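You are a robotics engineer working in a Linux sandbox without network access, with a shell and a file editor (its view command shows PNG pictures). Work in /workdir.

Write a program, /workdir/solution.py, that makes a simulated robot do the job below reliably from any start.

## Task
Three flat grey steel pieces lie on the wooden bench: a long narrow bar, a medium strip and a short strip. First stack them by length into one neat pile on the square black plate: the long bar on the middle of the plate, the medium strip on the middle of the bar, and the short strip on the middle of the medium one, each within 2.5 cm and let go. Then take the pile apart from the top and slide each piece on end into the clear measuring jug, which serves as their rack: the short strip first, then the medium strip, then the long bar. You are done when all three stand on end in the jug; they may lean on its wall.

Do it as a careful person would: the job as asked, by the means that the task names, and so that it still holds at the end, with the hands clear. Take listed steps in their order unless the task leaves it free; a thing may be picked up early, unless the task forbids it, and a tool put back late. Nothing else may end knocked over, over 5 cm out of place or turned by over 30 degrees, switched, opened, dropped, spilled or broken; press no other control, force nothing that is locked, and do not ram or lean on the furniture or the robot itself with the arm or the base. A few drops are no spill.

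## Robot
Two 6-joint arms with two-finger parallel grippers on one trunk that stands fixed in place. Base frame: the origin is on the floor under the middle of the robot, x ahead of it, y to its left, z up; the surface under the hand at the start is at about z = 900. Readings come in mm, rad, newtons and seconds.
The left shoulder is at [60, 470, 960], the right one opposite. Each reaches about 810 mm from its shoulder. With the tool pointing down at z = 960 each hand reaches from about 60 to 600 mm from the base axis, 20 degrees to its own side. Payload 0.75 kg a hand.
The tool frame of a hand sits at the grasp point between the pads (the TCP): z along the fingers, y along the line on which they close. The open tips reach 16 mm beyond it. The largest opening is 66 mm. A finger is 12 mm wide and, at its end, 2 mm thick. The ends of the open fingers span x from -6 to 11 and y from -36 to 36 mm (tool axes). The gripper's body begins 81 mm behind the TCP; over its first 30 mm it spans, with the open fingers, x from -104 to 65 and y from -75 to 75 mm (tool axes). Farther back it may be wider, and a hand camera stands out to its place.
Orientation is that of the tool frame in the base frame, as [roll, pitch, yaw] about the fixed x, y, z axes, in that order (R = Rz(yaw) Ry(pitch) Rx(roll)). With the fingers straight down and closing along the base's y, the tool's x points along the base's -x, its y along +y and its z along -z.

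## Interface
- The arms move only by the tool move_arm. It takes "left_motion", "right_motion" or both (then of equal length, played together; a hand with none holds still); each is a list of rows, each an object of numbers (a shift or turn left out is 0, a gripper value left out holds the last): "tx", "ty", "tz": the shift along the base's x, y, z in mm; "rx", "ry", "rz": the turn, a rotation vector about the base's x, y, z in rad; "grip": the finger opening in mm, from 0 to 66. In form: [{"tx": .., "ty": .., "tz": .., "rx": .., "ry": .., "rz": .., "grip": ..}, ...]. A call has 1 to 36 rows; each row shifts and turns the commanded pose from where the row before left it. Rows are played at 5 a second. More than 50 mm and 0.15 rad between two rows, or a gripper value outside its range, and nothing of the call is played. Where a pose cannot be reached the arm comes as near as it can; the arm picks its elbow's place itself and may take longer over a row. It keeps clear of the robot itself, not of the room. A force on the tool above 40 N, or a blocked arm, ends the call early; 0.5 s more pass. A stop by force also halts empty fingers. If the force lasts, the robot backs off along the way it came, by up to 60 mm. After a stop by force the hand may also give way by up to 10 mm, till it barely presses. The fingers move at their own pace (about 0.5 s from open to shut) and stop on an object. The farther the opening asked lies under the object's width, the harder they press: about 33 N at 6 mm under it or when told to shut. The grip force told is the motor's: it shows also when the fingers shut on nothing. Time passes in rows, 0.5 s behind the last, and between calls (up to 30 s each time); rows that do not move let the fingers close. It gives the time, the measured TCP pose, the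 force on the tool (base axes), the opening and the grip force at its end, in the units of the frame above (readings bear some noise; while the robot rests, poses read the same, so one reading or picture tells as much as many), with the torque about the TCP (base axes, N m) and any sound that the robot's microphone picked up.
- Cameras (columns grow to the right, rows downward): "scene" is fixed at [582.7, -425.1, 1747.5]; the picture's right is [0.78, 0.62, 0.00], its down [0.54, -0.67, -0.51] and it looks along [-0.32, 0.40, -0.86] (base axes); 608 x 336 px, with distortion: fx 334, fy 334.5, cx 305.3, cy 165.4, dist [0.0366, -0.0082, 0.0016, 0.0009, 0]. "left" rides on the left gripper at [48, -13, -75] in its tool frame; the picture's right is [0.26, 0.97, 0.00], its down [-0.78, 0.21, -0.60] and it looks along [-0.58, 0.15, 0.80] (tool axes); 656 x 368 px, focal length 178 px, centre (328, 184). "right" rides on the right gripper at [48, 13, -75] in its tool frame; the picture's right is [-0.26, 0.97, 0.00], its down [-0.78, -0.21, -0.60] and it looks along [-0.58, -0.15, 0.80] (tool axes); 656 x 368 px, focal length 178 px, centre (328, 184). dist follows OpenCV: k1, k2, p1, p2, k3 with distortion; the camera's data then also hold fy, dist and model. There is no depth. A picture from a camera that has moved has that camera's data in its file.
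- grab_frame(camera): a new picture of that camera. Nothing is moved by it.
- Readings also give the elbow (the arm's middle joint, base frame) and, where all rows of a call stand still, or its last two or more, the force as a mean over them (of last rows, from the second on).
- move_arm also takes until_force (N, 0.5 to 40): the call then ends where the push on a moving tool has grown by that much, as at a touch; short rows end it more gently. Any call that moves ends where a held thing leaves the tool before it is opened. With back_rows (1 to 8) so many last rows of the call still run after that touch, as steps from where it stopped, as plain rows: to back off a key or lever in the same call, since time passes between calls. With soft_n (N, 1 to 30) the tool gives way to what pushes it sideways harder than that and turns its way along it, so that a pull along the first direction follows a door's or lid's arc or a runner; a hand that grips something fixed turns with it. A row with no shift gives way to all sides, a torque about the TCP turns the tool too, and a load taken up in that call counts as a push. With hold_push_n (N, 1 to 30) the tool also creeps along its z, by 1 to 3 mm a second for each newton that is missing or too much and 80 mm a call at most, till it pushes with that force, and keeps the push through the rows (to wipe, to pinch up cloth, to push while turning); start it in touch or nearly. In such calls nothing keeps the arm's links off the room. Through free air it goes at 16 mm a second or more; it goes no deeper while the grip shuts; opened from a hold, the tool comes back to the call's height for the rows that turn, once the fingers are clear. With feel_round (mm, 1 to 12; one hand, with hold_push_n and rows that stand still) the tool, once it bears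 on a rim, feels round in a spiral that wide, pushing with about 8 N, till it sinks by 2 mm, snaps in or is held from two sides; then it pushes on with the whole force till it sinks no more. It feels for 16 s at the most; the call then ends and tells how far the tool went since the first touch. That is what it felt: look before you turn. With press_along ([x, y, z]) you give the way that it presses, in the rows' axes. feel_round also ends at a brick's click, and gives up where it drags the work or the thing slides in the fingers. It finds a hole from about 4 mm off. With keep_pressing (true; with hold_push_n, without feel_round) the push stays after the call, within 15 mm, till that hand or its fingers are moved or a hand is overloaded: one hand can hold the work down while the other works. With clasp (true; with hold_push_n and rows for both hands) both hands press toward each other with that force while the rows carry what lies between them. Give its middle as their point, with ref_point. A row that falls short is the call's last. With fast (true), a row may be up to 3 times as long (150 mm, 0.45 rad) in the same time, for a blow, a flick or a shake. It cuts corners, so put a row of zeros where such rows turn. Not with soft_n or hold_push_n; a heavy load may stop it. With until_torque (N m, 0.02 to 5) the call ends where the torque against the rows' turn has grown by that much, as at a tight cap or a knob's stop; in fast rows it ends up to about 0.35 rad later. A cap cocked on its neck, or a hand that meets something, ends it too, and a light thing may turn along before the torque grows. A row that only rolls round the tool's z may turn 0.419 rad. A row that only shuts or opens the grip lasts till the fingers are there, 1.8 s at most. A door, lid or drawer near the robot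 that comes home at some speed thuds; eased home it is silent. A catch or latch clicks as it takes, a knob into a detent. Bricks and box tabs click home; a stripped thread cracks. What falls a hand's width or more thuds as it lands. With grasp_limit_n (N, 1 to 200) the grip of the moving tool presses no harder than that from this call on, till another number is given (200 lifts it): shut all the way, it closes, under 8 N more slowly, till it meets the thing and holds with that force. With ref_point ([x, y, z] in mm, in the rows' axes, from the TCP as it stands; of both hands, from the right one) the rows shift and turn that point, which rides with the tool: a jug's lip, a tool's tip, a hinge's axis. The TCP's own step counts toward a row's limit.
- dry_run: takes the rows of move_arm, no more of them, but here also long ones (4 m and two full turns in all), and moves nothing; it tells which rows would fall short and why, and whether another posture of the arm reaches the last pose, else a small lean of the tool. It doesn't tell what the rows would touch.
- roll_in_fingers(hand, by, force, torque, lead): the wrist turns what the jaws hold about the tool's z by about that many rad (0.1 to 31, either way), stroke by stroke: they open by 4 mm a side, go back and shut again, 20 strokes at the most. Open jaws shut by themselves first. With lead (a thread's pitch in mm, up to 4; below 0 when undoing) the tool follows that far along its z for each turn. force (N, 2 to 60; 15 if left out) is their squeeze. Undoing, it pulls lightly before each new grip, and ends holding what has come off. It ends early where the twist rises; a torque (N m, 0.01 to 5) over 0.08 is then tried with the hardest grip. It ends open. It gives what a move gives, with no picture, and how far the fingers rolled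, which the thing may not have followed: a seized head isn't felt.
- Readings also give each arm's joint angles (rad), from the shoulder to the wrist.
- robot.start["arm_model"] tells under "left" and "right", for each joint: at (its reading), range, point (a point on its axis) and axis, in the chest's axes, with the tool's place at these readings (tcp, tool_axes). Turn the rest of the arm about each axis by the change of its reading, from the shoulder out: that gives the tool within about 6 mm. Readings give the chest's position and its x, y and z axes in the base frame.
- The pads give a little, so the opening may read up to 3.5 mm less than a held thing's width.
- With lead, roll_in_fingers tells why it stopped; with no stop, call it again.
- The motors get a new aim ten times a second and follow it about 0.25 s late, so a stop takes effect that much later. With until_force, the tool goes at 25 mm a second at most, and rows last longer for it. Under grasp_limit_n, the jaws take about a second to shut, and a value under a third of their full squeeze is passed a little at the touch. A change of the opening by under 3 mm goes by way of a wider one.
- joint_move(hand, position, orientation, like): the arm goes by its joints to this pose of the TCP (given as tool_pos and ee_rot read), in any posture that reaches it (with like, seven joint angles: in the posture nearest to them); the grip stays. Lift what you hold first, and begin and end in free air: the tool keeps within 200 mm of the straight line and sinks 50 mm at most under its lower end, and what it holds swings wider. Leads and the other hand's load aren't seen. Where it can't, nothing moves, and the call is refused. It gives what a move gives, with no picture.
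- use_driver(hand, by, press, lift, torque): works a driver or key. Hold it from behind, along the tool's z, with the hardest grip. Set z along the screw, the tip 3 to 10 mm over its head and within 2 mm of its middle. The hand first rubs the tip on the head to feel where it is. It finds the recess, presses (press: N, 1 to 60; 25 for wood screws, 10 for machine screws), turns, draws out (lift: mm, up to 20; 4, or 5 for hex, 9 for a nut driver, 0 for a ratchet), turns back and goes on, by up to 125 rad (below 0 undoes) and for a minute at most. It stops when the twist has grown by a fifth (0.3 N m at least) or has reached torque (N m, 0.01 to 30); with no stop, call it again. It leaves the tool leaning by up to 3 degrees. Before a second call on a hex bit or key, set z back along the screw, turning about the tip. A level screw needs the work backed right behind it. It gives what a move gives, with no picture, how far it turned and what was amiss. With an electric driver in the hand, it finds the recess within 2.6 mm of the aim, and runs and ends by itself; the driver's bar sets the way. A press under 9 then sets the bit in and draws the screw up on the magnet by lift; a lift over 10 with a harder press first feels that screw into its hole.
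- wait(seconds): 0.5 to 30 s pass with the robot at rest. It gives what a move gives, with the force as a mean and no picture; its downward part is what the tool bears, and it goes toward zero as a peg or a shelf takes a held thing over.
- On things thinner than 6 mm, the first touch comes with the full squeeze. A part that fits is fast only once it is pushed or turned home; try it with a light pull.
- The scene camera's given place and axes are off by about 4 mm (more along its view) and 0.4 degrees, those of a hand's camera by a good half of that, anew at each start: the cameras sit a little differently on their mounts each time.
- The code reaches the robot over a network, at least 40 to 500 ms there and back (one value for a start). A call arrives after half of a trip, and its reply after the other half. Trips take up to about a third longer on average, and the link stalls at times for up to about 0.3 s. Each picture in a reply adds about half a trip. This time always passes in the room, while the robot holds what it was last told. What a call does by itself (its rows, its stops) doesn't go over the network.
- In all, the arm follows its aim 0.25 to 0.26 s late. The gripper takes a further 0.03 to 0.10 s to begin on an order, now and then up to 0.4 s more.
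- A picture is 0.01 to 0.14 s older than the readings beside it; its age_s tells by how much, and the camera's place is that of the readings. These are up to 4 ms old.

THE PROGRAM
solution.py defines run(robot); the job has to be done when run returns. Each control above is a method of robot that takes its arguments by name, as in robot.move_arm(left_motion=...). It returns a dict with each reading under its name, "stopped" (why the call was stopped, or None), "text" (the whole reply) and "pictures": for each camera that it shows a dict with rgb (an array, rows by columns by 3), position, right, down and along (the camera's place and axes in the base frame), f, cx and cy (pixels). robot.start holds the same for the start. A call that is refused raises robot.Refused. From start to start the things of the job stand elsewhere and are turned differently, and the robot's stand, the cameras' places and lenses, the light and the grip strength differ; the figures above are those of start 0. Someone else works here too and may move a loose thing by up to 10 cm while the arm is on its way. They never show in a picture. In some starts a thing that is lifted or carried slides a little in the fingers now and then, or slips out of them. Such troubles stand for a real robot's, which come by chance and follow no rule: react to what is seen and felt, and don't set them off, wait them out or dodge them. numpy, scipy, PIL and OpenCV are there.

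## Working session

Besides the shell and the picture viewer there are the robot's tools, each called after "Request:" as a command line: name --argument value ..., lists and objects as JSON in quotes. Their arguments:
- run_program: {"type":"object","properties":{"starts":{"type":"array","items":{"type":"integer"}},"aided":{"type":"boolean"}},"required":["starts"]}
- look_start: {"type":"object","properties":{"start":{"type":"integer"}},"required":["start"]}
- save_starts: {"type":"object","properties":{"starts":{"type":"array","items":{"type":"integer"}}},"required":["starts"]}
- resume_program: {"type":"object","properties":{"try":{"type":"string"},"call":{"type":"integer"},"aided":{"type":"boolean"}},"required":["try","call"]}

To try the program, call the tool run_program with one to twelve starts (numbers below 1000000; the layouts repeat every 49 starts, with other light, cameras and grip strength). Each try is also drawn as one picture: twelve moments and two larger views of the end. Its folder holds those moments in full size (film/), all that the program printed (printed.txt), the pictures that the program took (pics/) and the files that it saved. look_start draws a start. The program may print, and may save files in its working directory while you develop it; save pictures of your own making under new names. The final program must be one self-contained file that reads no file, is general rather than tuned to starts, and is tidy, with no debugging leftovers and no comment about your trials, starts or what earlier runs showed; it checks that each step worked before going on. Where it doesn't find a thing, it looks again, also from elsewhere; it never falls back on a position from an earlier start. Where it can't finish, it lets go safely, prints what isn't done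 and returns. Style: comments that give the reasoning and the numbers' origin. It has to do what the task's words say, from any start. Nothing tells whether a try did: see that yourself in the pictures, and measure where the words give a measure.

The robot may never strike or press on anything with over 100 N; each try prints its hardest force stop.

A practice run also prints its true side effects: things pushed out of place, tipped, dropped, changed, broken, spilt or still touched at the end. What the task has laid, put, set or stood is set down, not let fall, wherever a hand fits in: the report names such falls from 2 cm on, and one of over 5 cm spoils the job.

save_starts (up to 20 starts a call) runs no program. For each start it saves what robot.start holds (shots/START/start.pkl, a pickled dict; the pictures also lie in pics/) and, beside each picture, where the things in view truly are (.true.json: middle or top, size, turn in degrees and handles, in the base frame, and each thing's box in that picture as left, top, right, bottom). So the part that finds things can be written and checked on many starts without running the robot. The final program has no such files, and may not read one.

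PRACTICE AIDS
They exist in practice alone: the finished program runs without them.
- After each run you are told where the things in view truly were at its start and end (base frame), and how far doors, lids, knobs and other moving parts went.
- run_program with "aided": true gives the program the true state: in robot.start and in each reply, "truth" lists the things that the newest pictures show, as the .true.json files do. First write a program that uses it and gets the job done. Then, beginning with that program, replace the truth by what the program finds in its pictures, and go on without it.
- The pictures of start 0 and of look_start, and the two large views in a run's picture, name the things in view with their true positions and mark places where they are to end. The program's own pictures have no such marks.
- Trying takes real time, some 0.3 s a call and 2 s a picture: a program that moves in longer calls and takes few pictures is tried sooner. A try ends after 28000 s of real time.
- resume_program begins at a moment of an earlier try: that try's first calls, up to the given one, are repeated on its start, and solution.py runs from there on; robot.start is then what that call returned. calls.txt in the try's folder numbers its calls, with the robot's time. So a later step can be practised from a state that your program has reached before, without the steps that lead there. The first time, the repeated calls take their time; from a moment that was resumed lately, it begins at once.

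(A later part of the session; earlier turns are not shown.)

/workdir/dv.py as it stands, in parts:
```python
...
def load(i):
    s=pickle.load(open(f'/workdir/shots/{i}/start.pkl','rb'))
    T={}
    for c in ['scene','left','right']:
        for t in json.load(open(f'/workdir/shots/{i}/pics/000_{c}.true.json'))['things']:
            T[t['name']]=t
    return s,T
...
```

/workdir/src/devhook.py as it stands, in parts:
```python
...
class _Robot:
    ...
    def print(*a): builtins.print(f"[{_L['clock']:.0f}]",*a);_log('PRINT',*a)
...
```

```bash
cd /workdir; sed -n 380,770p src/p4.py
```

```text
        touch = hand.descend(goal, 7.0)
        if touch is None or touch > 7:
            raise self.missed(name, "does not lie at the height thought", grip)
        world.feel(hand.side, top)
        underside += tip_height(hand.pose) - top
        hand.slide(-35 * grip[:3, 2])
        return underside

    def pick(self, side, name, offset, onward=0.0):
        """Pinch a piece `offset` ahead of its middle. `onward` is the cost of each tilt later on."""
        hand, world, planner = self.use(side), self.world, self.planner

        def plan():
            poses, cost = planner.picks(side, name, offset)
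            return poses, cost + np.minimum(onward - np.min(onward), LIMIT)

        grip, seen = self.approach(hand, plan, [name])
        if self.gone(name, seen):
            raise self.missed(name, "does not lie as it did")
        if world.lying_on(name):
            raise Stuck(f"something has come to lie on the {name}")
        on_bench = planner.tip_level(name) == BENCH
        flush = not on_bench and planner.flush(name, grip)
        if not on_bench:
            grip = shifted(grip, UP * (self.sound(hand, name, grip) + SPARE * flush - tip_height(grip)))
        # Each finger comes down in the middle of the free space on its side.
        left, right = np.clip((planner.finger_room(name, grip) - 4) / 2, 1.5, 8.0)
        grip = shifted(grip, grip[:3, 1] * (left - right) / 2)
        hand.grip(SIZE[name][1] + left + right)
        for _ in range(4):
            touch = hand.descend(grip, 8.0 if on_bench else 0.0)
            if not flush or tip_height(hand.pose) > tip_height(grip) - SPARE + 0.7:
                break
            hand.slide(-25 * grip[:3, 2])  # a joint that breaks free can take the hand too deep
        else:
            raise Stuck(f"the fingers do not stop level with the {name}")
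        if touch is not None and touch > 4.5:
            raise self.missed(name, "leaves a finger no room to come down", grip)
        if touch is not None and on_bench:
            world.feel(side, BENCH)
        place = world.place(name)
        # From this close a piece on other steel may not show, but there the fingers have felt it.
        if (self.gone(name, hand.look([name])) and on_bench) or length((world.place(name) - place)[:2]) > 8:
            raise self.missed(name, "has moved from between the fingers")
        hand.grip(0, LOOSE[name] if offset else FIRM)
        if not hand.holds(name):
            raise self.missed(name, "was missed by the fingers", grip)
        planner.vain_grips, self.missed_at = [], np.zeros(3)
        hand.held = Held.between(name, hand.pose, world.frame(name))
        del world.lying[name]
        if not offset:
            with self.lifting(hand):
                hand.back_off()

    @contextlib.contextmanager
    def lifting(self, hand):
        """A piece that cannot be lifted may be caught under another, so it is let go again."""
        try:
            yield
        except Stuck:
            if hand.held:
                self.sink(hand)
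            raise

    def let_go(self, hand):
        """Open the fingers on a piece that lies flat, draw back, and see where it lies."""
        name, frame = hand.held.name, hand.pose @ hand.held.frame
        self.world.put(name, [frame[0, 3], frame[1, 3], np.arctan2(frame[1, 0], frame[0, 0])], 4.0)
        hand.held = None
        hand.grip(SIZE[name][1] + 16)
        hand.back_off()
        hand.grip(OPEN)
        if name not in hand.look([name]):
            raise self.missed(name, "does not lie where it was put")

    def put(self, hand, aim, watched=()):
        """Set a level piece down on the place that `aim` gives; the `watched` things bear on that."""
        world, held = self.world, hand.held

        def plan():
            frames = [world.lying_frame(held.name, place, world.resting(held.name, place))
                      for place in (aim(), aim() + UP * np.pi)]
            poses = np.array(frames) @ np.linalg.inv(held.frame)
            return poses, self.planner.hovering(hand.side, poses, hand.width + 16, held)

        goal, seen = self.approach(hand, plan, watched)
        if watched and not seen and hand.excess < 0:  # the load hides too much, so look from aside
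            if not self.inspect(hand.side, world.place(PLATE), watched, []):
                raise Stuck("the plate does not lie as it did")
            goal, _ = self.approach(hand, plan, ())
        # If the pile is gone from under it, the piece goes on down to the bench.
        touch = hand.descend(goal, tip_height(goal) - BENCH + 10)
        if touch is None or touch > 20:
            raise Stuck(f"the {held.name} does not come to rest where it should")
        self.let_go(hand)

    def sink(self, hand):
        """Set a piece down right where it is, for want of a way to anywhere else."""
        name, start, room = hand.held.name, hand.pose, self.planner.floor_room(hand.pose, None)
        hand.grip(0, LOOSE[name])
        hand.lower(lambda height: shifted(start, (height - room) * UP), Held.TIPS, 35.0)
        hand.held = hand.held.swung(yaw_and_tilt(hand.pose)[1] - np.pi / 2)
        self.let_go(hand)

    def stand_up(self, hand, swing):
        """Raise the pinched end until the piece hangs at about this swing, then clamp it."""
        name, planner = hand.held.name, self.planner
        with self.lifting(hand):
            for poses in np.split(planner.lift(hand.side, name, hand.pose, swing), 4):
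                hand.play(poses)
        hand.settle(poses[-1], 6.0)
        force = LOOSE[name]
        for _ in range(4):
            tilt = yaw_and_tilt(hand.pose)[1]
            hand.held = hand.held.swung(np.clip(hand.held.swing, tilt - HANG, tilt + HANG))
            hand.gauge(hand.picture())
            hang, short = abs(tilt - hand.held.swing), swing - hand.held.swing
            if hang > 2 * HANG:
                force *= 0.8
                hand.grip(0, force)
            elif -10 * DEG < short < 7 * DEG:
                break
            else:  # the hand has to tilt farther than the swing wanted, by what friction holds
                hand.held = hand.held.swung(swing)
                hand.travel(planner.retilt(hand.side, hand.pose, hand.held, swing + np.sign(short) * hang))
        hand.grip(0)

    def lay_down(self, hand, spots, ahead=0.0):
        """Lay what a hand holds on the best of the spots, `ahead` being the cost of going on from each."""
        planner, held = self.planner, hand.held
        flat, upright, cost = planner.laying(hand.side, held, spots)
        total = cost + (ahead + length(spots[:, :2] - hand.pose[:2, 3]) / 40)[:, None] + 1e6 * (cost > LIMIT)
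        best = np.unravel_index(np.argmin(total), total.shape)
        if not held.hangs:
            return self.put(hand, lambda: spots[best[0]])
        # The foot is stood on the bench, and the loosened hand swings down about it.
        hand.travel(shifted(upright[best], 30 * UP))
        if hand.lower(lambda height: shifted(upright[best], height * UP), held.foot, 25.0) is None:
            raise Stuck(f"the {held.name} does not come to stand on the bench")
        hand.grip(0, LOOSE[held.name])
        arc = planner.arc(flat[best], SIZE[held.name][0] / 2 + held.ahead, 1.0, held.swing + HANG)
        for poses in np.array_split(arc[9:0:-1], 4):
            hand.play(poses)
        hand.descend(flat[best], 10.0)
        hand.held = held.swung(yaw_and_tilt(hand.pose)[1] - np.pi / 2)
        self.let_go(hand)

    def drag(self, side, name, which):
        """Slide a piece under the shut fingers, out of a place where it cannot be pinched."""
        hand, planner = self.use(side), self.planner
        start, seen = self.approach(hand, lambda: [v[which] for v in planner.dragging(side, name)], [name])
        if self.gone(name, seen):
            raise self.missed(name, "does not lie as it did")
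        _, shift, place = (v[which] for v in planner.drags(name))
        planner.past_drags.append(start)
        hand.grip(3)
        if hand.descend(start, 10.0) is None:
            raise self.missed(name, "does not lie at the height thought")
        hand.advance(shifted(hand.pose, np.linspace(0, 1, 15)[1:, None] * shift), hold_push_n=8, press_along=[0, 0, -1])
        self.world.moved_to(name, place)
        hand.back_off()
        hand.grip(OPEN)
        if name not in hand.look([name]):
            self.world.lose(name, place)
            self.take_stock()

    def relay(self, name, onward, direct=np.inf):
        """Move a piece to another place if it goes on from there for less than `direct`."""
        if direct < RELAY:
            return False
        cost, side, kind, detail, spots, ahead = self.planner.relay(name, onward)
        if min(cost, direct) > 2 * LIMIT:  # it may be hemmed in, so a neighbour has to give way
            if any(self.relay(other, lambda spots: 0.0, 1.5 * LIMIT) for other in self.world.neighbours(name)):
                return True
        if cost + RELAY * (direct < 1.5 * LIMIT) >= direct:
            return False
        hand = self.hands[side]
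        if kind == "drag":
            self.drag(side, name, detail)
            return True
        if kind == "end":
            self.pick(side, name, self.planner.end_offset(name))
            self.stand_up(hand, detail)
        else:
            self.pick(side, name, 0.0, detail)
        self.lay_down(hand, spots, ahead)
        return True

    def uncover(self, names):
        """Move the topmost of these pieces out of the way, if there is any."""
        for name in reversed(self.world.flat_things()):
            if name in names:
                if not self.relay(name, lambda spots: 0.0):
                    raise Stuck(f"the {name} is in the way and out of reach")
                return True
        return False

    # -- the pile

    def piled(self, name):
        """Whether a piece lies well within the 25 mm allowed, and squarely enough to bear the next."""
        world = self.world
        off = world.place(name) - world.place(UNDER[name])
        along, across = np.abs(off[:2] @ turn(2, world.place(name)[2])[:2, :2])
        return (abs(world.lying[name][0] - self.planner.pile_height(name)) < 1 and np.hypot(along, across) < 17
                and (name == BAR or across < 9 and abs(wrap(off[2], np.pi)) < 10 * DEG))

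    def build_pile(self):
        """Do one handling toward the pile. Returns whether it is finished."""
        world, planner = self.world, self.planner
        name = next((name for name in PIECES if not self.piled(name)), None)
        if name is None:
            self.pile_was_built = True
            return True
        under, later = UNDER[name], PIECES[PIECES.index(name) + 1:]
        if self.uncover([other for other in later if other in world.lying_on(name) + world.lying_on(PLATE)]):
            return False
        yaw = planner.pile_yaw() if name == BAR else None

        def aim():
            return np.r_[world.place(under)[:2], yaw] if name == BAR else world.place(under)

        put = {side: planner.piling(side, name, aim()) for side in self.hands}
        direct, side = min(((planner.picks(s, name, 0.0)[1] + put[s]).min(), s) for s in self.hands)
        if not self.relay(name, lambda spots: np.minimum.reduce([
                (planner.grips(s, name, spots, BENCH, 0.0)[1] + put[s]).min((-2, -1)) for s in self.hands]), direct):
            self.pick(side, name, 0.0, put[side])
            self.put(self.hands[side], aim, [PLATE, *PIECES[:PIECES.index(name)]])
        return False

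    # -- the jug

    def choose_racking(self):
        """The arm and the heading for all three pieces, so that they come to lean like books."""
        choices = []
        for side in self.hands:
            cost, yaw = self.planner.rack_yaw(side)
            cost += sum(min(self.planner.picks(side, name, self.planner.end_offset(name))[1].min(), 1.5 * RELAY)
                        for name in PIECES if name not in self.racked)
            choices.append((cost, side, yaw))
        return min(choices)[1:]

    def rack_next(self):
        """Do one handling toward the jug. Returns whether all three stand in it."""
        planner = self.planner
        name = next((name for name in reversed(PIECES) if name not in self.racked), None)
        if name is None:
            return True
        if self.uncover(self.world.lying_on(name)):
            return False
        if not self.racked or planner.best_swing(self.racking[0], name, self.racking[1])[0] > LIMIT:
            self.racking = self.choose_racking()
        (side, yaw), offset = self.racking, planner.end_offset(name)
        if not self.relay(name, lambda spots: planner.grips(side, name, spots, BENCH, offset)[1].min((-2, -1)),
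                          planner.picks(side, name, offset)[1].min()):
            self.pick(side, name, offset)
            self.stand_up(self.hands[side], planner.best_swing(side, name, yaw)[1])
            self.slide_in(self.hands[side], yaw)
            self.check_rack(side, name)
        return False

    def slide_in(self, hand, yaw):
        """Stand the hanging piece on the jug's floor and let go of it."""
        world, planner, name = self.world, self.planner, hand.held.name
        world.jug_content = max(world.jug_content, JUG_RIM)
        views, seen, misses, self.at_jug = [], set(), 0, name
        for _ in range(8):
            cost, lean, pinched = planner.slide_in(hand.side, hand.held, yaw)
            if cost > 2 * LIMIT:
                raise Stuck("the jug stands out of reach")

            def way(height):  # after a miss the foot goes nearer to the wall, behind the pieces before it
                return planner.in_jug(held, yaw, JUG_FLOOR + height, lean, pinched, FOOT - 6 * (misses % 3))

            held, place = hand.held, world.place(JUG)
            hand.travel(way(ENTRY))
            seen |= self.overview([JUG])
            if not seen:  # from here the hand's camera cannot see the jug
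                seen = self.inspect(hand.side, place, [JUG], views)
                continue
            if length((world.place(JUG) - place)[:2]) > 8:
                continue
            hand.gauge(hand.picture())
            held = hand.held
            hand.settle(way(ENTRY), 3.0)
            way_out = way(np.linspace(-22.0, ENTRY, 100))
            try:  # it takes some 20 N to wedge the foot in between the wall and the foot before it
                touch = hand.lower(way, held.foot, 22.0, 10.0 if self.racked else 3.5)
                # A foot that catches on the rim turns the piece in the fingers. Held loosely, it turns back.
                if not hand.gauge(hand.picture()) and misses < 3:
                    hand.grip(0, LOOSE[name])
                elif touch is not None and touch < 22 + 6 * misses:
                    self.racked.append(name)
                    hand.held = None
                    # Within the rim the fingers have room to open by 3 mm a side.
                    hand.grip(SIZE[name][1] + (20 if name == BAR else 6))
                    return
            finally:
                first = np.argmin(length((way_out - hand.pose)[:, :3, 3]))
                hand.follow(way_out[first:100 if hand.held else 75], 12.0)  # empty fingers are clear sooner
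            hand.grip(0)
            misses += 1
        raise Stuck(f"the {name} does not go into the jug")

    def check_rack(self, side, name):
        """See that the jug still stands, and that the piece has not come to lie beside it."""
        world, place = self.world, self.world.place(JUG)
        world.jug_content = max(world.jug_content, JUG_FLOOR + SIZE[name][0])
        world.lose(name, place)
        self.hands[side].grip(OPEN)
        self.use(None)
        stands = self.overview([JUG]) or self.inspect(side, place, [JUG], [])
        # The piece was let go on the floor of the jug, unless that had been moved away just before.
        if not stands or length((world.place(JUG) - place)[:2]) > 25:
            self.use(None)
            if self.overview([name]):  # the scene camera is too far off to be believed alone
                world.lose(name, world.place(name))
                if self.inspect(side, world.place(name), [name], []):
                    self.racked.remove(name)
                    raise Stuck(f"the {name} lies beside the jug")
        if not stands:
            raise Stuck("the jug does not stand as it did")

    # -- when something goes wrong

    def free_hands(self):
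        """Get the hands clear of what they are at, and lay down what they hold."""
        for hand in self.hands.values():
            if not hand.held and hand.width > hand.asked_width + 4:  # the fingers have shut on something else
                hand.grip(hand.width + 8)
            if hand.held and not hand.held.hangs and hand.excess > 0:
                self.sink(hand)
            if self.planner.floor_room(hand.pose, hand.held) < 20:
                hand.back_off()
            if hand.held:
                hand.look()
                self.lay_down(hand, self.planner.free_spots(hand.held.name, hand.pose[:3, 3]))
            hand.grip(OPEN)

    def persist(self, step):
        """Repeat a step until it reports that it is finished, taking stock after each mishap."""
        troubles, shaken = [], False
        for _ in range(HANDLINGS):
            try:
                if shaken:
                    self.free_hands()
                    self.take_stock()
                    self.study_jug()
                    shaken = False
                if step():
                    return
            except Stuck as stuck:
                troubles, shaken = troubles + [str(stuck)], True
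                if troubles[-REPEATS:] == [str(stuck)] * REPEATS:
                    raise
                print(f"Trying again: {stuck}.")
        raise Stuck("too much keeps going wrong")

    def wind_up(self):
        """End with empty hands that are clear of everything."""
        for _ in range(3):
            try:
                self.free_hands()
                self.use(None)
                return
            except Stuck as stuck:
                print(f"While putting the arms away: {stuck}.")
        for hand in self.hands.values():
            with contextlib.suppress(Stuck):
                if hand.held:
                    self.sink(hand)


def run(robot):
    job = Job(robot)
    try:
        for step in (job.survey, job.build_pile, job.rack_next):
            job.persist(step)
        print("Done: the pile was built, and all three pieces stand in the jug.")
    except Stuck as stuck:
        undone = [] if job.pile_was_built else ["building the pile"]
        undone += [f"standing the {name} in the jug" for name in reversed(PIECES) if name not in job.racked]
        print(f"Given up: {stuck}. Not done: {', '.join(undone) or 'seeing that the jug still stands'}.")
    finally:
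        job.wind_up()
```

Request:
run_program --starts '[460,461,462,463,464,465,466,467,468,469,470,471]'

```text
start 460: the program ran to its end; ended at 428 s after 371 calls; force stops 0; side effects: none; picture: runs/046_start460/film.png
truly, at the start (base frame, mm): sawn flat bar middle [454.0, -119.0, 905.0], turned 180.0 degrees; scaly cover plate middle [356.0, -20.0, 903.0], turned 180.0 degrees; long butt strip middle [506.0, -206.0, 904.0], turned 180.0 degrees; short butt strip middle [421.0, 422.0, 904.0], turned 180.0 degrees; water jug middle [495.0, 137.0, 972.0], turned 5.0 degrees; right fitting bench drawer middle [498.0, -129.0, 778.0], slid to 0.0 (shut 0.0, open 415.0)
truly, at the end (base frame, mm): sawn flat bar middle [493.0, 116.0, 1006.0], turned 136.0 degrees; scaly cover plate middle [356.0, -20.0, 903.0], turned -180.0 degrees; long butt strip middle [486.0, 129.0, 969.0], turned 145.0 degrees; vice jaw middle [305.0, 820.0, 970.0], slid to -0.0 (shut 0.0, open 80.0); vice screw bar middle [230.0, 820.0, 946.0], turned to -0.0 degrees (shut 0.0, open 200.0)
truly, parts that move: right fitting bench drawer slides from 0 (shut) to 415 (open) mm: 0 at the start, 0 to 0 on the way, 0 at the end; vice jaw slides from 0 (shut) to 80 (open) mm: -0 at the start, -0 to -0 on the way, -0 at the end; vice screw bar turns from 0 (shut) to 200 (open) degrees: -0 at the start, -0 to -0 on the way, -0 at the end
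Done: the pile was built, and all three pieces stand in the jug.

start 461: the program ran to its end; ended at 467 s after 348 calls; force stops 0; side effects: none; picture: runs/046_start461/film.png
truly, at the start (base frame, mm): sawn flat bar middle [453.0, -116.0, 905.0], turned 180.0 degrees; scaly cover plate middle [328.0, 71.0, 903.0], turned 160.0 degrees; long butt strip middle [466.0, -185.0, 904.0], turned 180.0 degrees; short butt strip middle [374.0, 334.0, 904.0], turned 180.0 degrees; water jug middle [552.0, 261.0, 972.0], turned -2.0 degrees
truly, at the end (base frame, mm): sawn flat bar middle [555.0, 250.0, 1001.0], turned 156.0 degrees; scaly cover plate middle [328.0, 71.0, 903.0], turned 160.0 degrees; long butt strip middle [549.0, 257.0, 970.0], turned 160.0 degrees; short butt strip middle [552.0, 256.0, 956.0], turned -20.0 degrees; vice jaw middle [255.0, 770.0, 970.0], slid to -0.0 (shut 0.0, open 80.0); vice screw bar middle [180.0, 770.0, 946.0], turned to -0.0 degrees (shut 0.0, open 200.0); water jug middle [557.0, 260.0, 972.0], turned -1.0 degrees
truly, parts that move: vice jaw slides from 0 (shut) to 80 (open) mm: -0 at the start, -0 to -0 on the way, -0 at the end; vice screw bar turns from 0 (shut) to 200 (open) degrees: -0 at the start, -0 to -0 on the way, -0 at the end
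Done: the pile was built, and all three pieces stand in the jug.

start 462: the program ran to its end; ended at 404 s after 350 calls; force stops 0; side effects: none; picture: runs/046_start462/film.png
truly, at the start (base frame, mm): sawn flat bar middle [475.0, -256.0, 905.0], turned 180.0 degrees; scaly cover plate middle [325.0, -127.0, 903.0], turned -142.0 degrees; long butt strip middle [476.0, -331.0, 904.0], turned 180.0 degrees; short butt strip middle [492.0, 282.0, 904.0], turned 180.0 degrees; water jug middle [534.0, 72.0, 972.0], turned -72.0 degrees
truly, at the end (base frame, mm): sawn flat bar middle [544.0, 72.0, 1006.0], turned 137.0 degrees; scaly cover plate middle [325.0, -127.0, 903.0], turned -142.0 degrees; long butt strip middle [534.0, 80.0, 969.0], turned 137.0 degrees; short butt strip middle [536.0, 77.0, 955.0], turned -43.0 degrees
truly, parts that move: vice jaw slides from 0 (shut) to 80 (open) mm: -0 at the start, -0 to -0 on the way, -0 at the end; vice screw bar turns from 0 (shut) to 200 (open) degrees: -0 at the start, -0 to -0 on the way, -0 at the end
Done: the pile was built, and all three pieces stand in the jug.

start 463: the program ran to its end; ended at 495 s after 420 calls; force stops 0; side effects: none; picture: runs/046_start463/film.png
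truly, at the start (base frame, mm): sawn flat bar middle [457.0, -132.0, 905.0], turned -180.0 degrees; scaly cover plate middle [396.0, -6.0, 903.0], turned 11.0 degrees; long butt strip middle [458.0, -288.0, 904.0], turned -180.0 degrees; short butt strip middle [513.0, 316.0, 904.0], turned -180.0 degrees; jug top [311.0, 179.0, 904.0], turned 101.0 degrees; water jug middle [308.0, 193.0, 972.0], turned 101.0 degrees
truly, at the end (base frame, mm): sawn flat bar middle [324.0, 163.0, 1001.0], turned 132.0 degrees; scaly cover plate middle [396.0, -6.0, 903.0], turned 11.0 degrees; long butt strip middle [318.0, 168.0, 971.0], turned 129.0 degrees; short butt strip middle [316.0, 159.0, 956.0], turned -49.0 degrees; vice jaw middle [255.0, 670.0, 970.0], slid to -0.0 (shut 0.0, open 80.0); vice screw bar middle [180.0, 670.0, 946.0], turned to -0.0 degrees (shut 0.0, open 200.0); water jug middle [312.0, 192.0, 972.0], turned 96.0 degrees
truly, parts that move: vice jaw slides from 0 (shut) to 80 (open) mm: -0 at the start, -0 to -0 on the way, -0 at the end; vice screw bar turns from 0 (shut) to 200 (open) degrees: -0 at the start, -0 to -0 on the way, -0 at the end; right fitting bench drawer slides from 0 (shut) to 415 (open) mm: 0 at the start, 0 to 0 on the way, 0 at the end; left fitting bench drawer slides from 0 (shut) to 415 (open) mm: 0 at the start, 0 to 0 on the way, 0 at the end
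Trying again: the fingers do not stop level with the short strip.
Done: the pile was built, and all three pieces stand in the jug.

start 464: the program ran to its end; ended at 429 s after 381 calls; force stops 0; side effects: none; picture: runs/046_start464/film.png
truly, at the start (base frame, mm): sawn flat bar middle [525.0, -156.0, 905.0], turned -180.0 degrees; scaly cover plate middle [440.0, -35.0, 903.0], turned -97.0 degrees; long butt strip middle [496.0, -281.0, 904.0], turned -180.0 degrees; short butt strip middle [443.0, 378.0, 904.0], turned -180.0 degrees; jug top [361.0, 177.0, 904.0], turned -60.0 degrees; water jug middle [368.0, 164.0, 972.0], turned -60.0 degrees
truly, at the end (base frame, mm): sawn flat bar middle [375.0, 165.0, 1001.0], turned -44.0 degrees; scaly cover plate middle [440.0, -35.0, 903.0], turned -97.0 degrees; long butt strip middle [370.0, 171.0, 971.0], turned -44.0 degrees
truly, parts that move: right fitting bench drawer slides from 0 (shut) to 415 (open) mm: 0 at the start, 0 to 0 on the way, 0 at the end
Done: the pile was built, and all three pieces stand in the jug.

start 465: the program ran to its end; ended at 511 s after 412 calls; force stops 0; side effects: none; picture: runs/046_start465/film.png
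truly, at the start (base frame, mm): sawn flat bar middle [349.0, -127.0, 905.0], turned 180.0 degrees; scaly cover plate middle [390.0, -14.0, 903.0], turned 180.0 degrees; long butt strip middle [367.0, -278.0, 904.0], turned 180.0 degrees; short butt strip middle [476.0, 342.0, 904.0], turned 180.0 degrees; jug top [381.0, 156.0, 904.0], turned 164.0 degrees; water jug middle [367.0, 160.0, 972.0], turned 164.0 degrees
truly, at the end (base frame, mm): sawn flat bar middle [405.0, 144.0, 1005.0], turned -39.0 degrees; scaly cover plate middle [390.0, -15.0, 903.0], turned 180.0 degrees; long butt strip middle [393.0, 153.0, 969.0], turned -40.0 degrees; short butt strip middle [398.0, 152.0, 954.0], turned -48.0 degrees; vice jaw middle [255.0, 670.0, 970.0], slid to -0.0 (shut 0.0, open 80.0); vice screw bar middle [180.0, 670.0, 946.0], turned to -0.0 degrees (shut 0.0, open 200.0)
truly, parts that move: vice jaw slides from 0 (shut) to 80 (open) mm: -0 at the start, -0 to -0 on the way, -0 at the end; vice screw bar turns from 0 (shut) to 200 (open) degrees: -0 at the start, -0 to -0 on the way, -0 at the end; right fitting bench drawer slides from 0 (shut) to 415 (open) mm: 0 at the start, 0 to 0 on the way, 0 at the end
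Trying again: the short strip has slipped out of the fingers.
Done: the pile was built, and all three pieces stand in the jug.

start 466: the program ran to its end; ended at 446 s after 416 calls; force stops 0; side effects: none; picture: runs/046_start466/film.png
truly, at the start (base frame, mm): sawn flat bar middle [439.0, -81.0, 905.0], turned -180.0 degrees; scaly cover plate middle [406.0, 40.0, 903.0], turned -18.0 degrees; long butt strip middle [349.0, -206.0, 904.0], turned -180.0 degrees; short butt strip middle [531.0, 341.0, 904.0], turned -180.0 degrees; water jug middle [338.0, 274.0, 972.0], turned -100.0 degrees
truly, at the end (base frame, mm): sawn flat bar middle [363.0, 273.0, 1001.0], turned 148.0 degrees; scaly cover plate middle [406.0, 40.0, 903.0], turned -18.0 degrees; long butt strip middle [356.0, 277.0, 970.0], turned 147.0 degrees; short butt strip middle [359.0, 275.0, 957.0], turned -33.0 degrees; water jug middle [347.0, 266.0, 972.0], turned -99.0 degrees
truly, parts that move: vice jaw slides from 0 (shut) to 80 (open) mm: -0 at the start, -0 to -0 on the way, -0 at the end; left fitting bench drawer slides from 0 (shut) to 415 (open) mm: 0 at the start, 0 to 0 on the way, 0 at the end; right fitting bench drawer slides from 0 (shut) to 415 (open) mm: 0 at the start, 0 to 0 on the way, 0 at the end
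Trying again: the medium strip has slipped out of the fingers.
Trying again: the medium strip has slipped out of the fingers.
Done: the pile was built, and all three pieces stand in the jug.

start 467: the program ran to its end; ended at 428 s after 409 calls; force stops 0; side effects: none; picture: runs/046_start467/film.png
truly, at the start (base frame, mm): sawn flat bar middle [478.0, -208.0, 905.0], turned 180.0 degrees; scaly cover plate middle [319.0, -73.0, 903.0], turned -4.0 degrees; long butt strip middle [379.0, -378.0, 904.0], turned 180.0 degrees; short butt strip middle [477.0, 230.0, 904.0], turned 180.0 degrees; water jug middle [490.0, 48.0, 972.0], turned -107.0 degrees
truly, at the end (base frame, mm): sawn flat bar middle [510.0, 52.0, 1005.0], turned 140.0 degrees; scaly cover plate middle [319.0, -73.0, 903.0], turned -4.0 degrees; long butt strip middle [499.0, 58.0, 969.0], turned 135.0 degrees; short butt strip middle [502.0, 55.0, 955.0], turned -46.0 degrees
truly, parts that move: vice jaw slides from 0 (shut) to 80 (open) mm: -0 at the start, -0 to -0 on the way, -0 at the end; vice screw bar turns from 0 (shut) to 200 (open) degrees: -0 at the start, -0 to -0 on the way, -0 at the end
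Trying again: the short strip has slipped out of the fingers.
Done: the pile was built, and all three pieces stand in the jug.

start 468: the program ran to its end; ended at 642 s after 447 calls; force stops 0; side effects: none; picture: runs/046_start468/film.png
truly, at the start (base frame, mm): sawn flat bar middle [347.0, -61.0, 905.0], turned -180.0 degrees; scaly cover plate middle [493.0, 69.0, 903.0], turned 136.0 degrees; long butt strip middle [379.0, -164.0, 904.0], turned -180.0 degrees; short butt strip middle [389.0, 390.0, 904.0], turned -180.0 degrees; water jug middle [435.0, 241.0, 972.0], turned 0.0 degrees; safety goggles middle [760.0, 400.0, 937.0], turned -90.0 degrees; steel offcut middle [737.0, 183.0, 918.0], turned -110.0 degrees; steel offcut middle [735.0, 137.0, 918.0], turned 30.0 degrees; scrap dish middle [760.0, 160.0, 921.0], turned -180.0 degrees; vice jaw middle [255.0, 720.0, 970.0], slid to -0.0 (shut 0.0, open 80.0)
truly, at the end (base frame, mm): sawn flat bar middle [437.0, 230.0, 1008.0], turned 147.0 degrees; scaly cover plate middle [493.0, 69.0, 903.0], turned 136.0 degrees; long butt strip middle [425.0, 238.0, 969.0], turned 146.0 degrees; vice jaw middle [255.0, 720.0, 970.0], slid to -0.0 (shut 0.0, open 80.0); vice screw bar middle [180.0, 720.0, 946.0], turned to -0.0 degrees (shut 0.0, open 200.0); water jug middle [436.0, 241.0, 972.0], turned 1.0 degrees
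truly, parts that move: vice jaw slides from 0 (shut) to 80 (open) mm: -0 at the start, -0 to -0 on the way, -0 at the end; vice screw bar turns from 0 (shut) to 200 (open) degrees: -0 at the start, -0 to -0 on the way, -0 at the end
Done: the pile was built, and all three pieces stand in the jug.

start 469: the program ran to its end; ended at 433 s after 373 calls; force stops 0; side effects: none; picture: runs/046_start469/film.png
truly, at the start (base frame, mm): sawn flat bar middle [413.0, -200.0, 905.0], turned 180.0 degrees; scaly cover plate middle [393.0, -82.0, 903.0], turned -3.0 degrees; long butt strip middle [424.0, -262.0, 904.0], turned 180.0 degrees; short butt strip middle [463.0, 281.0, 904.0], turned 180.0 degrees; water jug middle [502.0, 127.0, 972.0], turned 7.0 degrees; bench grinder switch middle [524.0, -1080.0, 928.0], turned to -7.0 degrees (shut -7.0, open 7.0); bench grinder wheels middle [600.0, -1080.0, 1025.0], turned to 0.0 degrees (shut 0.0, open 180.0)
truly, at the end (base frame, mm): sawn flat bar middle [505.0, 117.0, 1007.0], turned 143.0 degrees; scaly cover plate middle [393.0, -82.0, 903.0], turned -3.0 degrees; long butt strip middle [490.0, 121.0, 969.0], turned 133.0 degrees; short butt strip middle [492.0, 119.0, 955.0], turned -47.0 degrees
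truly, parts that move: bench grinder switch turns from -7 (shut) to 7 (open) degrees: -7 at the start, -7 to -7 on the way, -7 at the end; bench grinder wheels turns from 0 (shut) to 180 (open) degrees: 0 at the start, 0 to 0 on the way, 0 at the end; vice jaw slides from 0 (shut) to 80 (open) mm: -0 at the start, -0 to -0 on the way, -0 at the end; right fitting bench drawer slides from 0 (shut) to 415 (open) mm: 0 at the start, 0 to 0 on the way, 0 at the end; left fitting bench drawer slides from 0 (shut) to 415 (open) mm: 0 at the start, 0 to 0 on the way, 0 at the end; vice screw bar turns from 0 (shut) to 200 (open) degrees: -0 at the start, -0 to -0 on the way, -0 at the end
Done: the pile was built, and all three pieces stand in the jug.

start 470: the program ran to its end; ended at 657 s after 491 calls; force stops 0; side effects: none; picture: runs/046_start470/film.png
truly, at the start (base frame, mm): sawn flat bar middle [487.0, -178.0, 905.0], turned -180.0 degrees; scaly cover plate middle [518.0, 59.0, 903.0], turned -70.0 degrees; long butt strip middle [501.0, -270.0, 904.0], turned -180.0 degrees; short butt strip middle [564.0, 368.0, 904.0], turned -180.0 degrees; water jug middle [382.0, 300.0, 972.0], turned 133.0 degrees
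truly, at the end (base frame, mm): sawn flat bar middle [413.0, 279.0, 1000.0], turned -28.0 degrees; scaly cover plate middle [518.0, 59.0, 903.0], turned -70.0 degrees; long butt strip middle [403.0, 279.0, 970.0], turned 152.0 degrees; water jug middle [387.0, 297.0, 972.0], turned 132.0 degrees
truly, parts that move: vice jaw slides from 0 (shut) to 80 (open) mm: -0 at the start, -0 to -0 on the way, -0 at the end; vice screw bar turns from 0 (shut) to 200 (open) degrees: -0 at the start, -0 to -0 on the way, -0 at the end; left fitting bench drawer slides from 0 (shut) to 415 (open) mm: 0 at the start, 0 to 0 on the way, 0 at the end; right fitting bench drawer slides from 0 (shut) to 415 (open) mm: 0 at the start, 0 to 0 on the way, 0 at the end
Trying again: the medium strip does not lie as it did.
Done: the pile was built, and all three pieces stand in the jug.

start 471: the program ran to its end; ended at 596 s after 434 calls; force stops 0; side effects: none; picture: runs/046_start471/film.png
truly, at the start (base frame, mm): sawn flat bar middle [544.0, -132.0, 905.0], turned 180.0 degrees; scaly cover plate middle [513.0, 51.0, 903.0], turned -107.0 degrees; long butt strip middle [486.0, -199.0, 904.0], turned 180.0 degrees; short butt strip middle [520.0, 406.0, 904.0], turned 180.0 degrees; water jug middle [472.0, 234.0, 972.0], turned -17.0 degrees
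truly, at the end (base frame, mm): sawn flat bar middle [478.0, 227.0, 1007.0], turned 149.0 degrees; scaly cover plate middle [513.0, 51.0, 903.0], turned -107.0 degrees; long butt strip middle [466.0, 234.0, 969.0], turned 151.0 degrees; short butt strip middle [470.0, 233.0, 955.0], turned -29.0 degrees; vice jaw middle [255.0, 770.0, 970.0], slid to -0.0 (shut 0.0, open 80.0); vice screw bar middle [180.0, 770.0, 946.0], turned to -0.0 degrees (shut 0.0, open 200.0); water jug middle [476.0, 232.0, 972.0], turned -19.0 degrees
truly, parts that move: vice jaw slides from 0 (shut) to 80 (open) mm: -0 at the start, -0 to -0 on the way, -0 at the end; vice screw bar turns from 0 (shut) to 200 (open) degrees: -0 at the start, -0 to -0 on the way, -0 at the end
Done: the pile was built, and all three pieces stand in the jug.
```

```bash
cd /workdir; export OMP_NUM_THREADS=1; cat t41.py; python t41.py 'runs/045*'; awk 'length>120 {print FILENAME": "FNR": "length}' src/p*.py; sed -n 248,277p src/p3.py
```

```text
"""true pile offsets at the moment the pile is complete, and the order of racking"""
import sys,pickle,glob,numpy as np
N=['scaly cover plate','sawn flat bar','long butt strip','short butt strip']
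for r in sorted(sum([glob.glob(a) for a in sys.argv[1:]],[])):
    L=pickle.load(open(r+'/log.pkl','rb'));T={};best=None;order=[];n=0
    for k,(kind,kw,rep) in enumerate(L['calls']):
        for t in rep.get('truth') or []: T[t['name']]=t
        if not all(x in T for x in N+['water jug']): continue
        z=[T[x]['foot_top_z'][0] for x in N[1:]]
        if np.allclose(z,[906,916,924],atol=1.1) and min(rep.get('left_gripper_width',66),rep.get('right_gripper_width',66))>60 or np.allclose(z,[906,916,924],atol=1.1) and best is None:
            c=np.array([T[x]['centre'][:2] for x in N]);best=np.round(np.hypot(*np.diff(c,axis=0).T)).tolist();n+=1
        for x in N[1:]:
            if x not in order and T[x]['foot_top_z'][0]<935 and T[x]['centre'][2]>945 and np.hypot(*(np.array(T[x]['centre'])-T['water jug']['centre'])[:2])<55: order.append(x)
    f=max(np.linalg.norm(rep.get(s+'_contact_force',[0,0,0])) for _,_,rep in L['calls'] for s in('left','right'))
    print(r,'pile',best,n,'order',[x[:5] for x in order],'max force %.0f'%f)
runs/045_start445 pile [3.0, 1.0, 1.0] 18 order ['short', 'long ', 'sawn '] max force 29
runs/045_start447 pile [5.0, 6.0, 170.0] 18 order ['short', 'long ', 'sawn '] max force 33
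runs/045_start448 pile [1.0, 1.0, 2.0] 17 order ['short', 'long ', 'sawn '] max force 33
runs/045_start450 pile [2.0, 1.0, 1.0] 17 order ['short', 'long ', 'sawn '] max force 38
runs/045_start451 pile [1.0, 4.0, 4.0] 20 order ['short', 'long ', 'sawn '] max force 29
runs/045_start452 pile [2.0, 2.0, 1.0] 17 order ['short', 'long ', 'sawn '] max force 28
runs/045_start454 pile [1.0, 5.0, 6.0] 18 order ['short', 'long ', 'sawn '] max force 34
runs/045_start455 pile [1.0, 0.0, 5.0] 20 order ['short', 'long ', 'sawn '] max force 32
runs/045_start456 pile [4.0, 5.0, 1.0] 18 order ['short', 'long ', 'sawn '] max force 37
runs/045_start457 pile [2.0, 2.0, 6.0] 15 order ['short', 'long ', 'sawn '] max force 32
runs/045_start458 pile [2.0, 3.0, 40.0] 51 order ['short', 'long ', 'sawn '] max force 34
runs/045_start459 pile [3.0, 4.0, 1.0] 16 order ['short', 'long ', 'sawn '] max force 32
        points, shifts, ends = self.drags(name)
        yaws = world.arms[side].bearing(place) + np.arange(-3, 4)[:, None] * 30 * DEG
        tilts = np.arange(-20, 21, 10) * DEG  # flatter fingers slide over the steel
        T = pinch(points[:, None, None], world.height_at(name, points)[:, None, None], yaws, tilts, 0.0)
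        cost = np.maximum.reduce([self.hovering(side, shifted(T, part * shifts[:, None, None]), 0.0)
                                  for part in (0, 0.5, 1)]) + ((tilts - 5 * DEG) / (10 * DEG)) ** 2
        cost += sum(RELAY * (apart(T, past) < 25) for past in self.past_drags)
        # On its way the piece must not come nearer to anything that it does not pass over.
        under = [other for other in world.flat_things([name]) if name in world.lying_on(other)]
        crowding = self.crowding(name, place + np.linspace(0, 1, 6)[:, None, None] * shifts, under)
        free = crowding.max(0) < max(crowding[0, 0] + 10, 50)
        free &= self.bare_share(self.footprint(name, ends, 0.0)) > 0.8
        # The floor beyond the edge can be as brown as the wood, so that is ruled out by itself.
        free &= (np.minimum(ends, points + shifts)[:, 0] > FRONT + 25) | (shifts[:, 0] > 0)
        beside = [other for other in under if other != PLATE]
        left_on = sum(np.mean(world.gap(other, self.footprint(name, ends, 12.0)) < 0, -1) for other in beside)
        return T, cost + np.where(free, crowding[-1] + 2 * LIMIT * left_on + length(shifts) / 10, np.inf)[:, None, None]

    def relay(self, name, onward):
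        """The best first move of a piece toward a place from which it can go on at the cost `onward`.

        It is carried by its middle, or hanging by its end, or dragged. Returns the cost in all, the arm,
        the kind of move, its detail, and the free spots with the cost of going on from each.
        """
        place, end = self.world.place(name), self.end_offset(name)
        spots = self.free_spots(name, place)
        count, places = len(spots), np.concatenate([spots, self.drags(name)[2]])
        swings = np.array([10, 30]) * DEG
        middles, ends, hanging = {}, {}, {}
        for side in self.world.arms:
```

```bash
cd /workdir; export OMP_NUM_THREADS=1; cat > t66.py <<'E'
import sys,pickle,glob,numpy as np
N=['scaly cover plate','sawn flat bar','long butt strip','short butt strip']
for r in sorted(sum([glob.glob(a) for a in sys.argv[1:]],[])):
    L=pickle.load(open(r+'/log.pkl','rb'));T={};last=None;age={}
    print(r, open(r+'/printed.txt').read().strip().replace('\n',' | ')[:400])
    for k,(kind,kw,rep) in enumerate(L['calls']):
        for t in rep.get('truth') or []: T[t['name']]=t;age[t['name']]=k
        if not all(x in T for x in N): continue
        z=[T[x]['foot_top_z'][0] for x in N[1:]]
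        if np.allclose(z,[906,916,924],atol=1.1):
            c=np.array([T[x]['centre'][:2] for x in N]);o=np.round(np.hypot(*np.diff(c,axis=0).T)).tolist()
            w=(round(rep.get('left_gripper_width',66)),round(rep.get('right_gripper_width',66)))
            s=(o,min(w)>60)
            if s!=last: print('  ',k,o,w,'ages',[k-age[x] for x in N], 'short z',T[N[3]]['foot_top_z'])
            last=s
E
python t66.py runs/045_start447 runs/045_start458 runs/044_start431 runs/044_start441
```

```text
runs/044_start431 [203] Trying again: the short strip has slipped out of the fingers. | [358] Trying again: the short strip does not lie as it did. | [478] Trying again: the medium strip has slipped out of the fingers. | [569] Trying again: the medium strip has slipped out of the fingers. | [818] Done: the pile was built, and all three pieces stand in the jug. | END ('lon', 123, 911.0, 19) ('med', 123, 904.0, 4) ('
   137 [7.0, 3.0, 236.0] (50, 66) ages [0, 0, 0, 0] short z [924.0, 932.0]
   255 [7.0, 5.0, 3.0] (66, 50) ages [0, 0, 0, 0] short z [924.0, 934.0]
   256 [7.0, 5.0, 4.0] (66, 50) ages [0, 0, 0, 0] short z [924.0, 933.0]
   258 [7.0, 5.0, 3.0] (66, 50) ages [0, 0, 0, 0] short z [924.0, 933.0]
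   259 [7.0, 4.0, 4.0] (66, 66) ages [0, 0, 0, 0] short z [924.0, 932.0]
   266 [7.0, 4.0, 4.0] (66, 6) ages [0, 0, 0, 0] short z [924.0, 932.0]
   274 [7.0, 4.0, 5.0] (66, 5) ages [0, 0, 0, 0] short z [924.0, 932.0]
   276 [7.0, 4.0, 3.0] (66, 5) ages [0, 0, 0, 0] short z [924.0, 932.0]
   278 [7.0, 4.0, 3.0] (66, 66) ages [0, 0, 0, 0] short z [924.0, 932.0]
   288 [7.0, 4.0, 3.0] (66, 50) ages [0, 0, 0, 0] short z [924.0, 932.0]
   295 [7.0, 4.0, 223.0] (66, 50) ages [0, 0, 0, 0] short z [924.0, 933.0]
   344 [7.0, 4.0, 264.0] (50, 66) ages [0, 0, 0, 0] short z [923.0, 1036.0]
   345 [7.0, 4.0, 264.0] (66, 66) ages [0, 0, 0, 0] short z [923.0, 1036.0]
runs/044_start441 [712] Trying again: the long bar has slipped out of the fingers. | [750] Trying again: the long bar has slipped out of the fingers. | [839] Done: the pile was built, and all three pieces stand in the jug. | END ('lon', 123, 911.0, 20) ('med', 123, 904.0, 5) ('sho', 126, 904.0, 8) | calls 643 looks 74 cpu 36
   191 [7.0, 2.0, 24.0] (66, 50) ages [0, 0, 0, 0] short z [924.0, 1043.0]
   192 [7.0, 2.0, 24.0] (66, 66) ages [0, 0, 0, 0] short z [924.0, 1043.0]
   193 [7.0, 2.0, 25.0] (66, 49) ages [0, 0, 0, 0] short z [924.0, 1043.0]
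   197 [7.0, 2.0, 133.0] (66, 50) ages [0, 0, 0, 0] short z [924.0, 1042.0]
   247 [7.0, 2.0, 2.0] (66, 50) ages [0, 0, 0, 0] short z [925.0, 933.0]
   252 [7.0, 2.0, 2.0] (66, 66) ages [0, 0, 0, 0] short z [924.0, 932.0]
   261 [7.0, 2.0, 2.0] (66, 5) ages [0, 0, 0, 0] short z [924.0, 932.0]
   270 [7.0, 2.0, 3.0] (66, 5) ages [0, 0, 0, 0] short z [924.0, 932.0]
   271 [7.0, 2.0, 3.0] (66, 66) ages [0, 0, 0, 0] short z [924.0, 932.0]
   286 [7.0, 2.0, 3.0] (66, 50) ages [0, 0, 0, 0] short z [924.0, 932.0]
   328 [7.0, 2.0, 210.0] (50, 66) ages [0, 0, 0, 0] short z [923.0, 1042.0]
   329 [7.0, 2.0, 210.0] (66, 66) ages [0, 0, 0, 0] short z [923.0, 1042.0]
runs/045_start447 [150] Trying again: the short strip has slipped out of the fingers. | [243] Trying again: the short strip has slipped out of the fingers. | [660] Done: the pile was built, and all three pieces stand in the jug. | END ('lon', 123, 911.0, 20) ('med', 123, 904.0, 4) ('sho', 126, 904.0, 8) | calls 598 looks 63 cpu 33
   240 [5.0, 3.0, 3.0] (66, 50) ages [0, 0, 0, 0] short z [924.0, 932.0]
   241 [5.0, 3.0, 2.0] (66, 50) ages [0, 0, 0, 0] short z [924.0, 932.0]
   244 [5.0, 6.0, 3.0] (66, 66) ages [0, 0, 0, 0] short z [923.0, 933.0]
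   252 [5.0, 6.0, 3.0] (66, 6) ages [0, 0, 0, 0] short z [924.0, 932.0]
   262 [5.0, 6.0, 3.0] (66, 66) ages [0, 0, 0, 0] short z [924.0, 932.0]
   270 [5.0, 6.0, 2.0] (66, 49) ages [0, 0, 0, 0] short z [924.0, 932.0]
   278 [5.0, 6.0, 168.0] (66, 50) ages [0, 0, 0, 0] short z [925.0, 934.0]
   315 [5.0, 6.0, 170.0] (50, 66) ages [0, 0, 0, 0] short z [924.0, 1037.0]
   316 [5.0, 6.0, 170.0] (66, 66) ages [0, 0, 0, 0] short z [924.0, 1038.0]
runs/045_start458 [266] Trying again: the short strip has slipped out of the fingers. | [673] Trying again: the long bar has slipped out of the fingers. | [766] Done: the pile was built, and all three pieces stand in the jug. | END ('lon', 124, 907.0, 21) ('med', 124, 904.0, 10) ('sho', 129, 904.0, 9) | calls 634 looks 68 cpu 40
   167 [2.0, 3.0, 1.0] (66, 49) ages [0, 0, 0, 0] short z [925.0, 935.0]
   171 [2.0, 3.0, 0.0] (66, 50) ages [0, 0, 0, 0] short z [924.0, 932.0]
   172 [2.0, 3.0, 1.0] (66, 66) ages [0, 0, 0, 0] short z [924.0, 932.0]
   180 [2.0, 3.0, 1.0] (66, 6) ages [0, 0, 0, 0] short z [924.0, 932.0]
   187 [2.0, 3.0, 0.0] (66, 6) ages [0, 0, 0, 0] short z [924.0, 932.0]
   188 [2.0, 3.0, 1.0] (66, 6) ages [0, 0, 0, 0] short z [924.0, 932.0]
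   190 [2.0, 3.0, 0.0] (66, 6) ages [0, 0, 0, 0] short z [924.0, 932.0]
   191 [2.0, 3.0, 0.0] (66, 66) ages [0, 0, 0, 0] short z [924.0, 932.0]
   206 [2.0, 3.0, 1.0] (66, 50) ages [0, 0, 0, 0] short z [924.0, 932.0]
   207 [2.0, 3.0, 10.0] (66, 50) ages [0, 0, 0, 0] short z [924.0, 933.0]
   209 [2.0, 3.0, 40.0] (66, 0) ages [0, 0, 0, 0] short z [924.0, 932.0]
   212 [2.0, 3.0, 40.0] (66, 66) ages [0, 0, 0, 0] short z [924.0, 932.0]
   229 [2.0, 3.0, 40.0] (66, 7) ages [0, 0, 0, 0] short z [924.0, 932.0]
   236 [2.0, 3.0, 38.0] (66, 7) ages [0, 0, 0, 0] short z [924.0, 932.0]
   238 [2.0, 3.0, 40.0] (66, 7) ages [0, 0, 0, 0] short z [924.0, 932.0]
   239 [2.0, 3.0, 40.0] (66, 66) ages [0, 0, 0, 0] short z [924.0, 932.0]
   249 [2.0, 3.0, 40.0] (66, 50) ages [0, 0, 0, 0] short z [924.0, 932.0]
```

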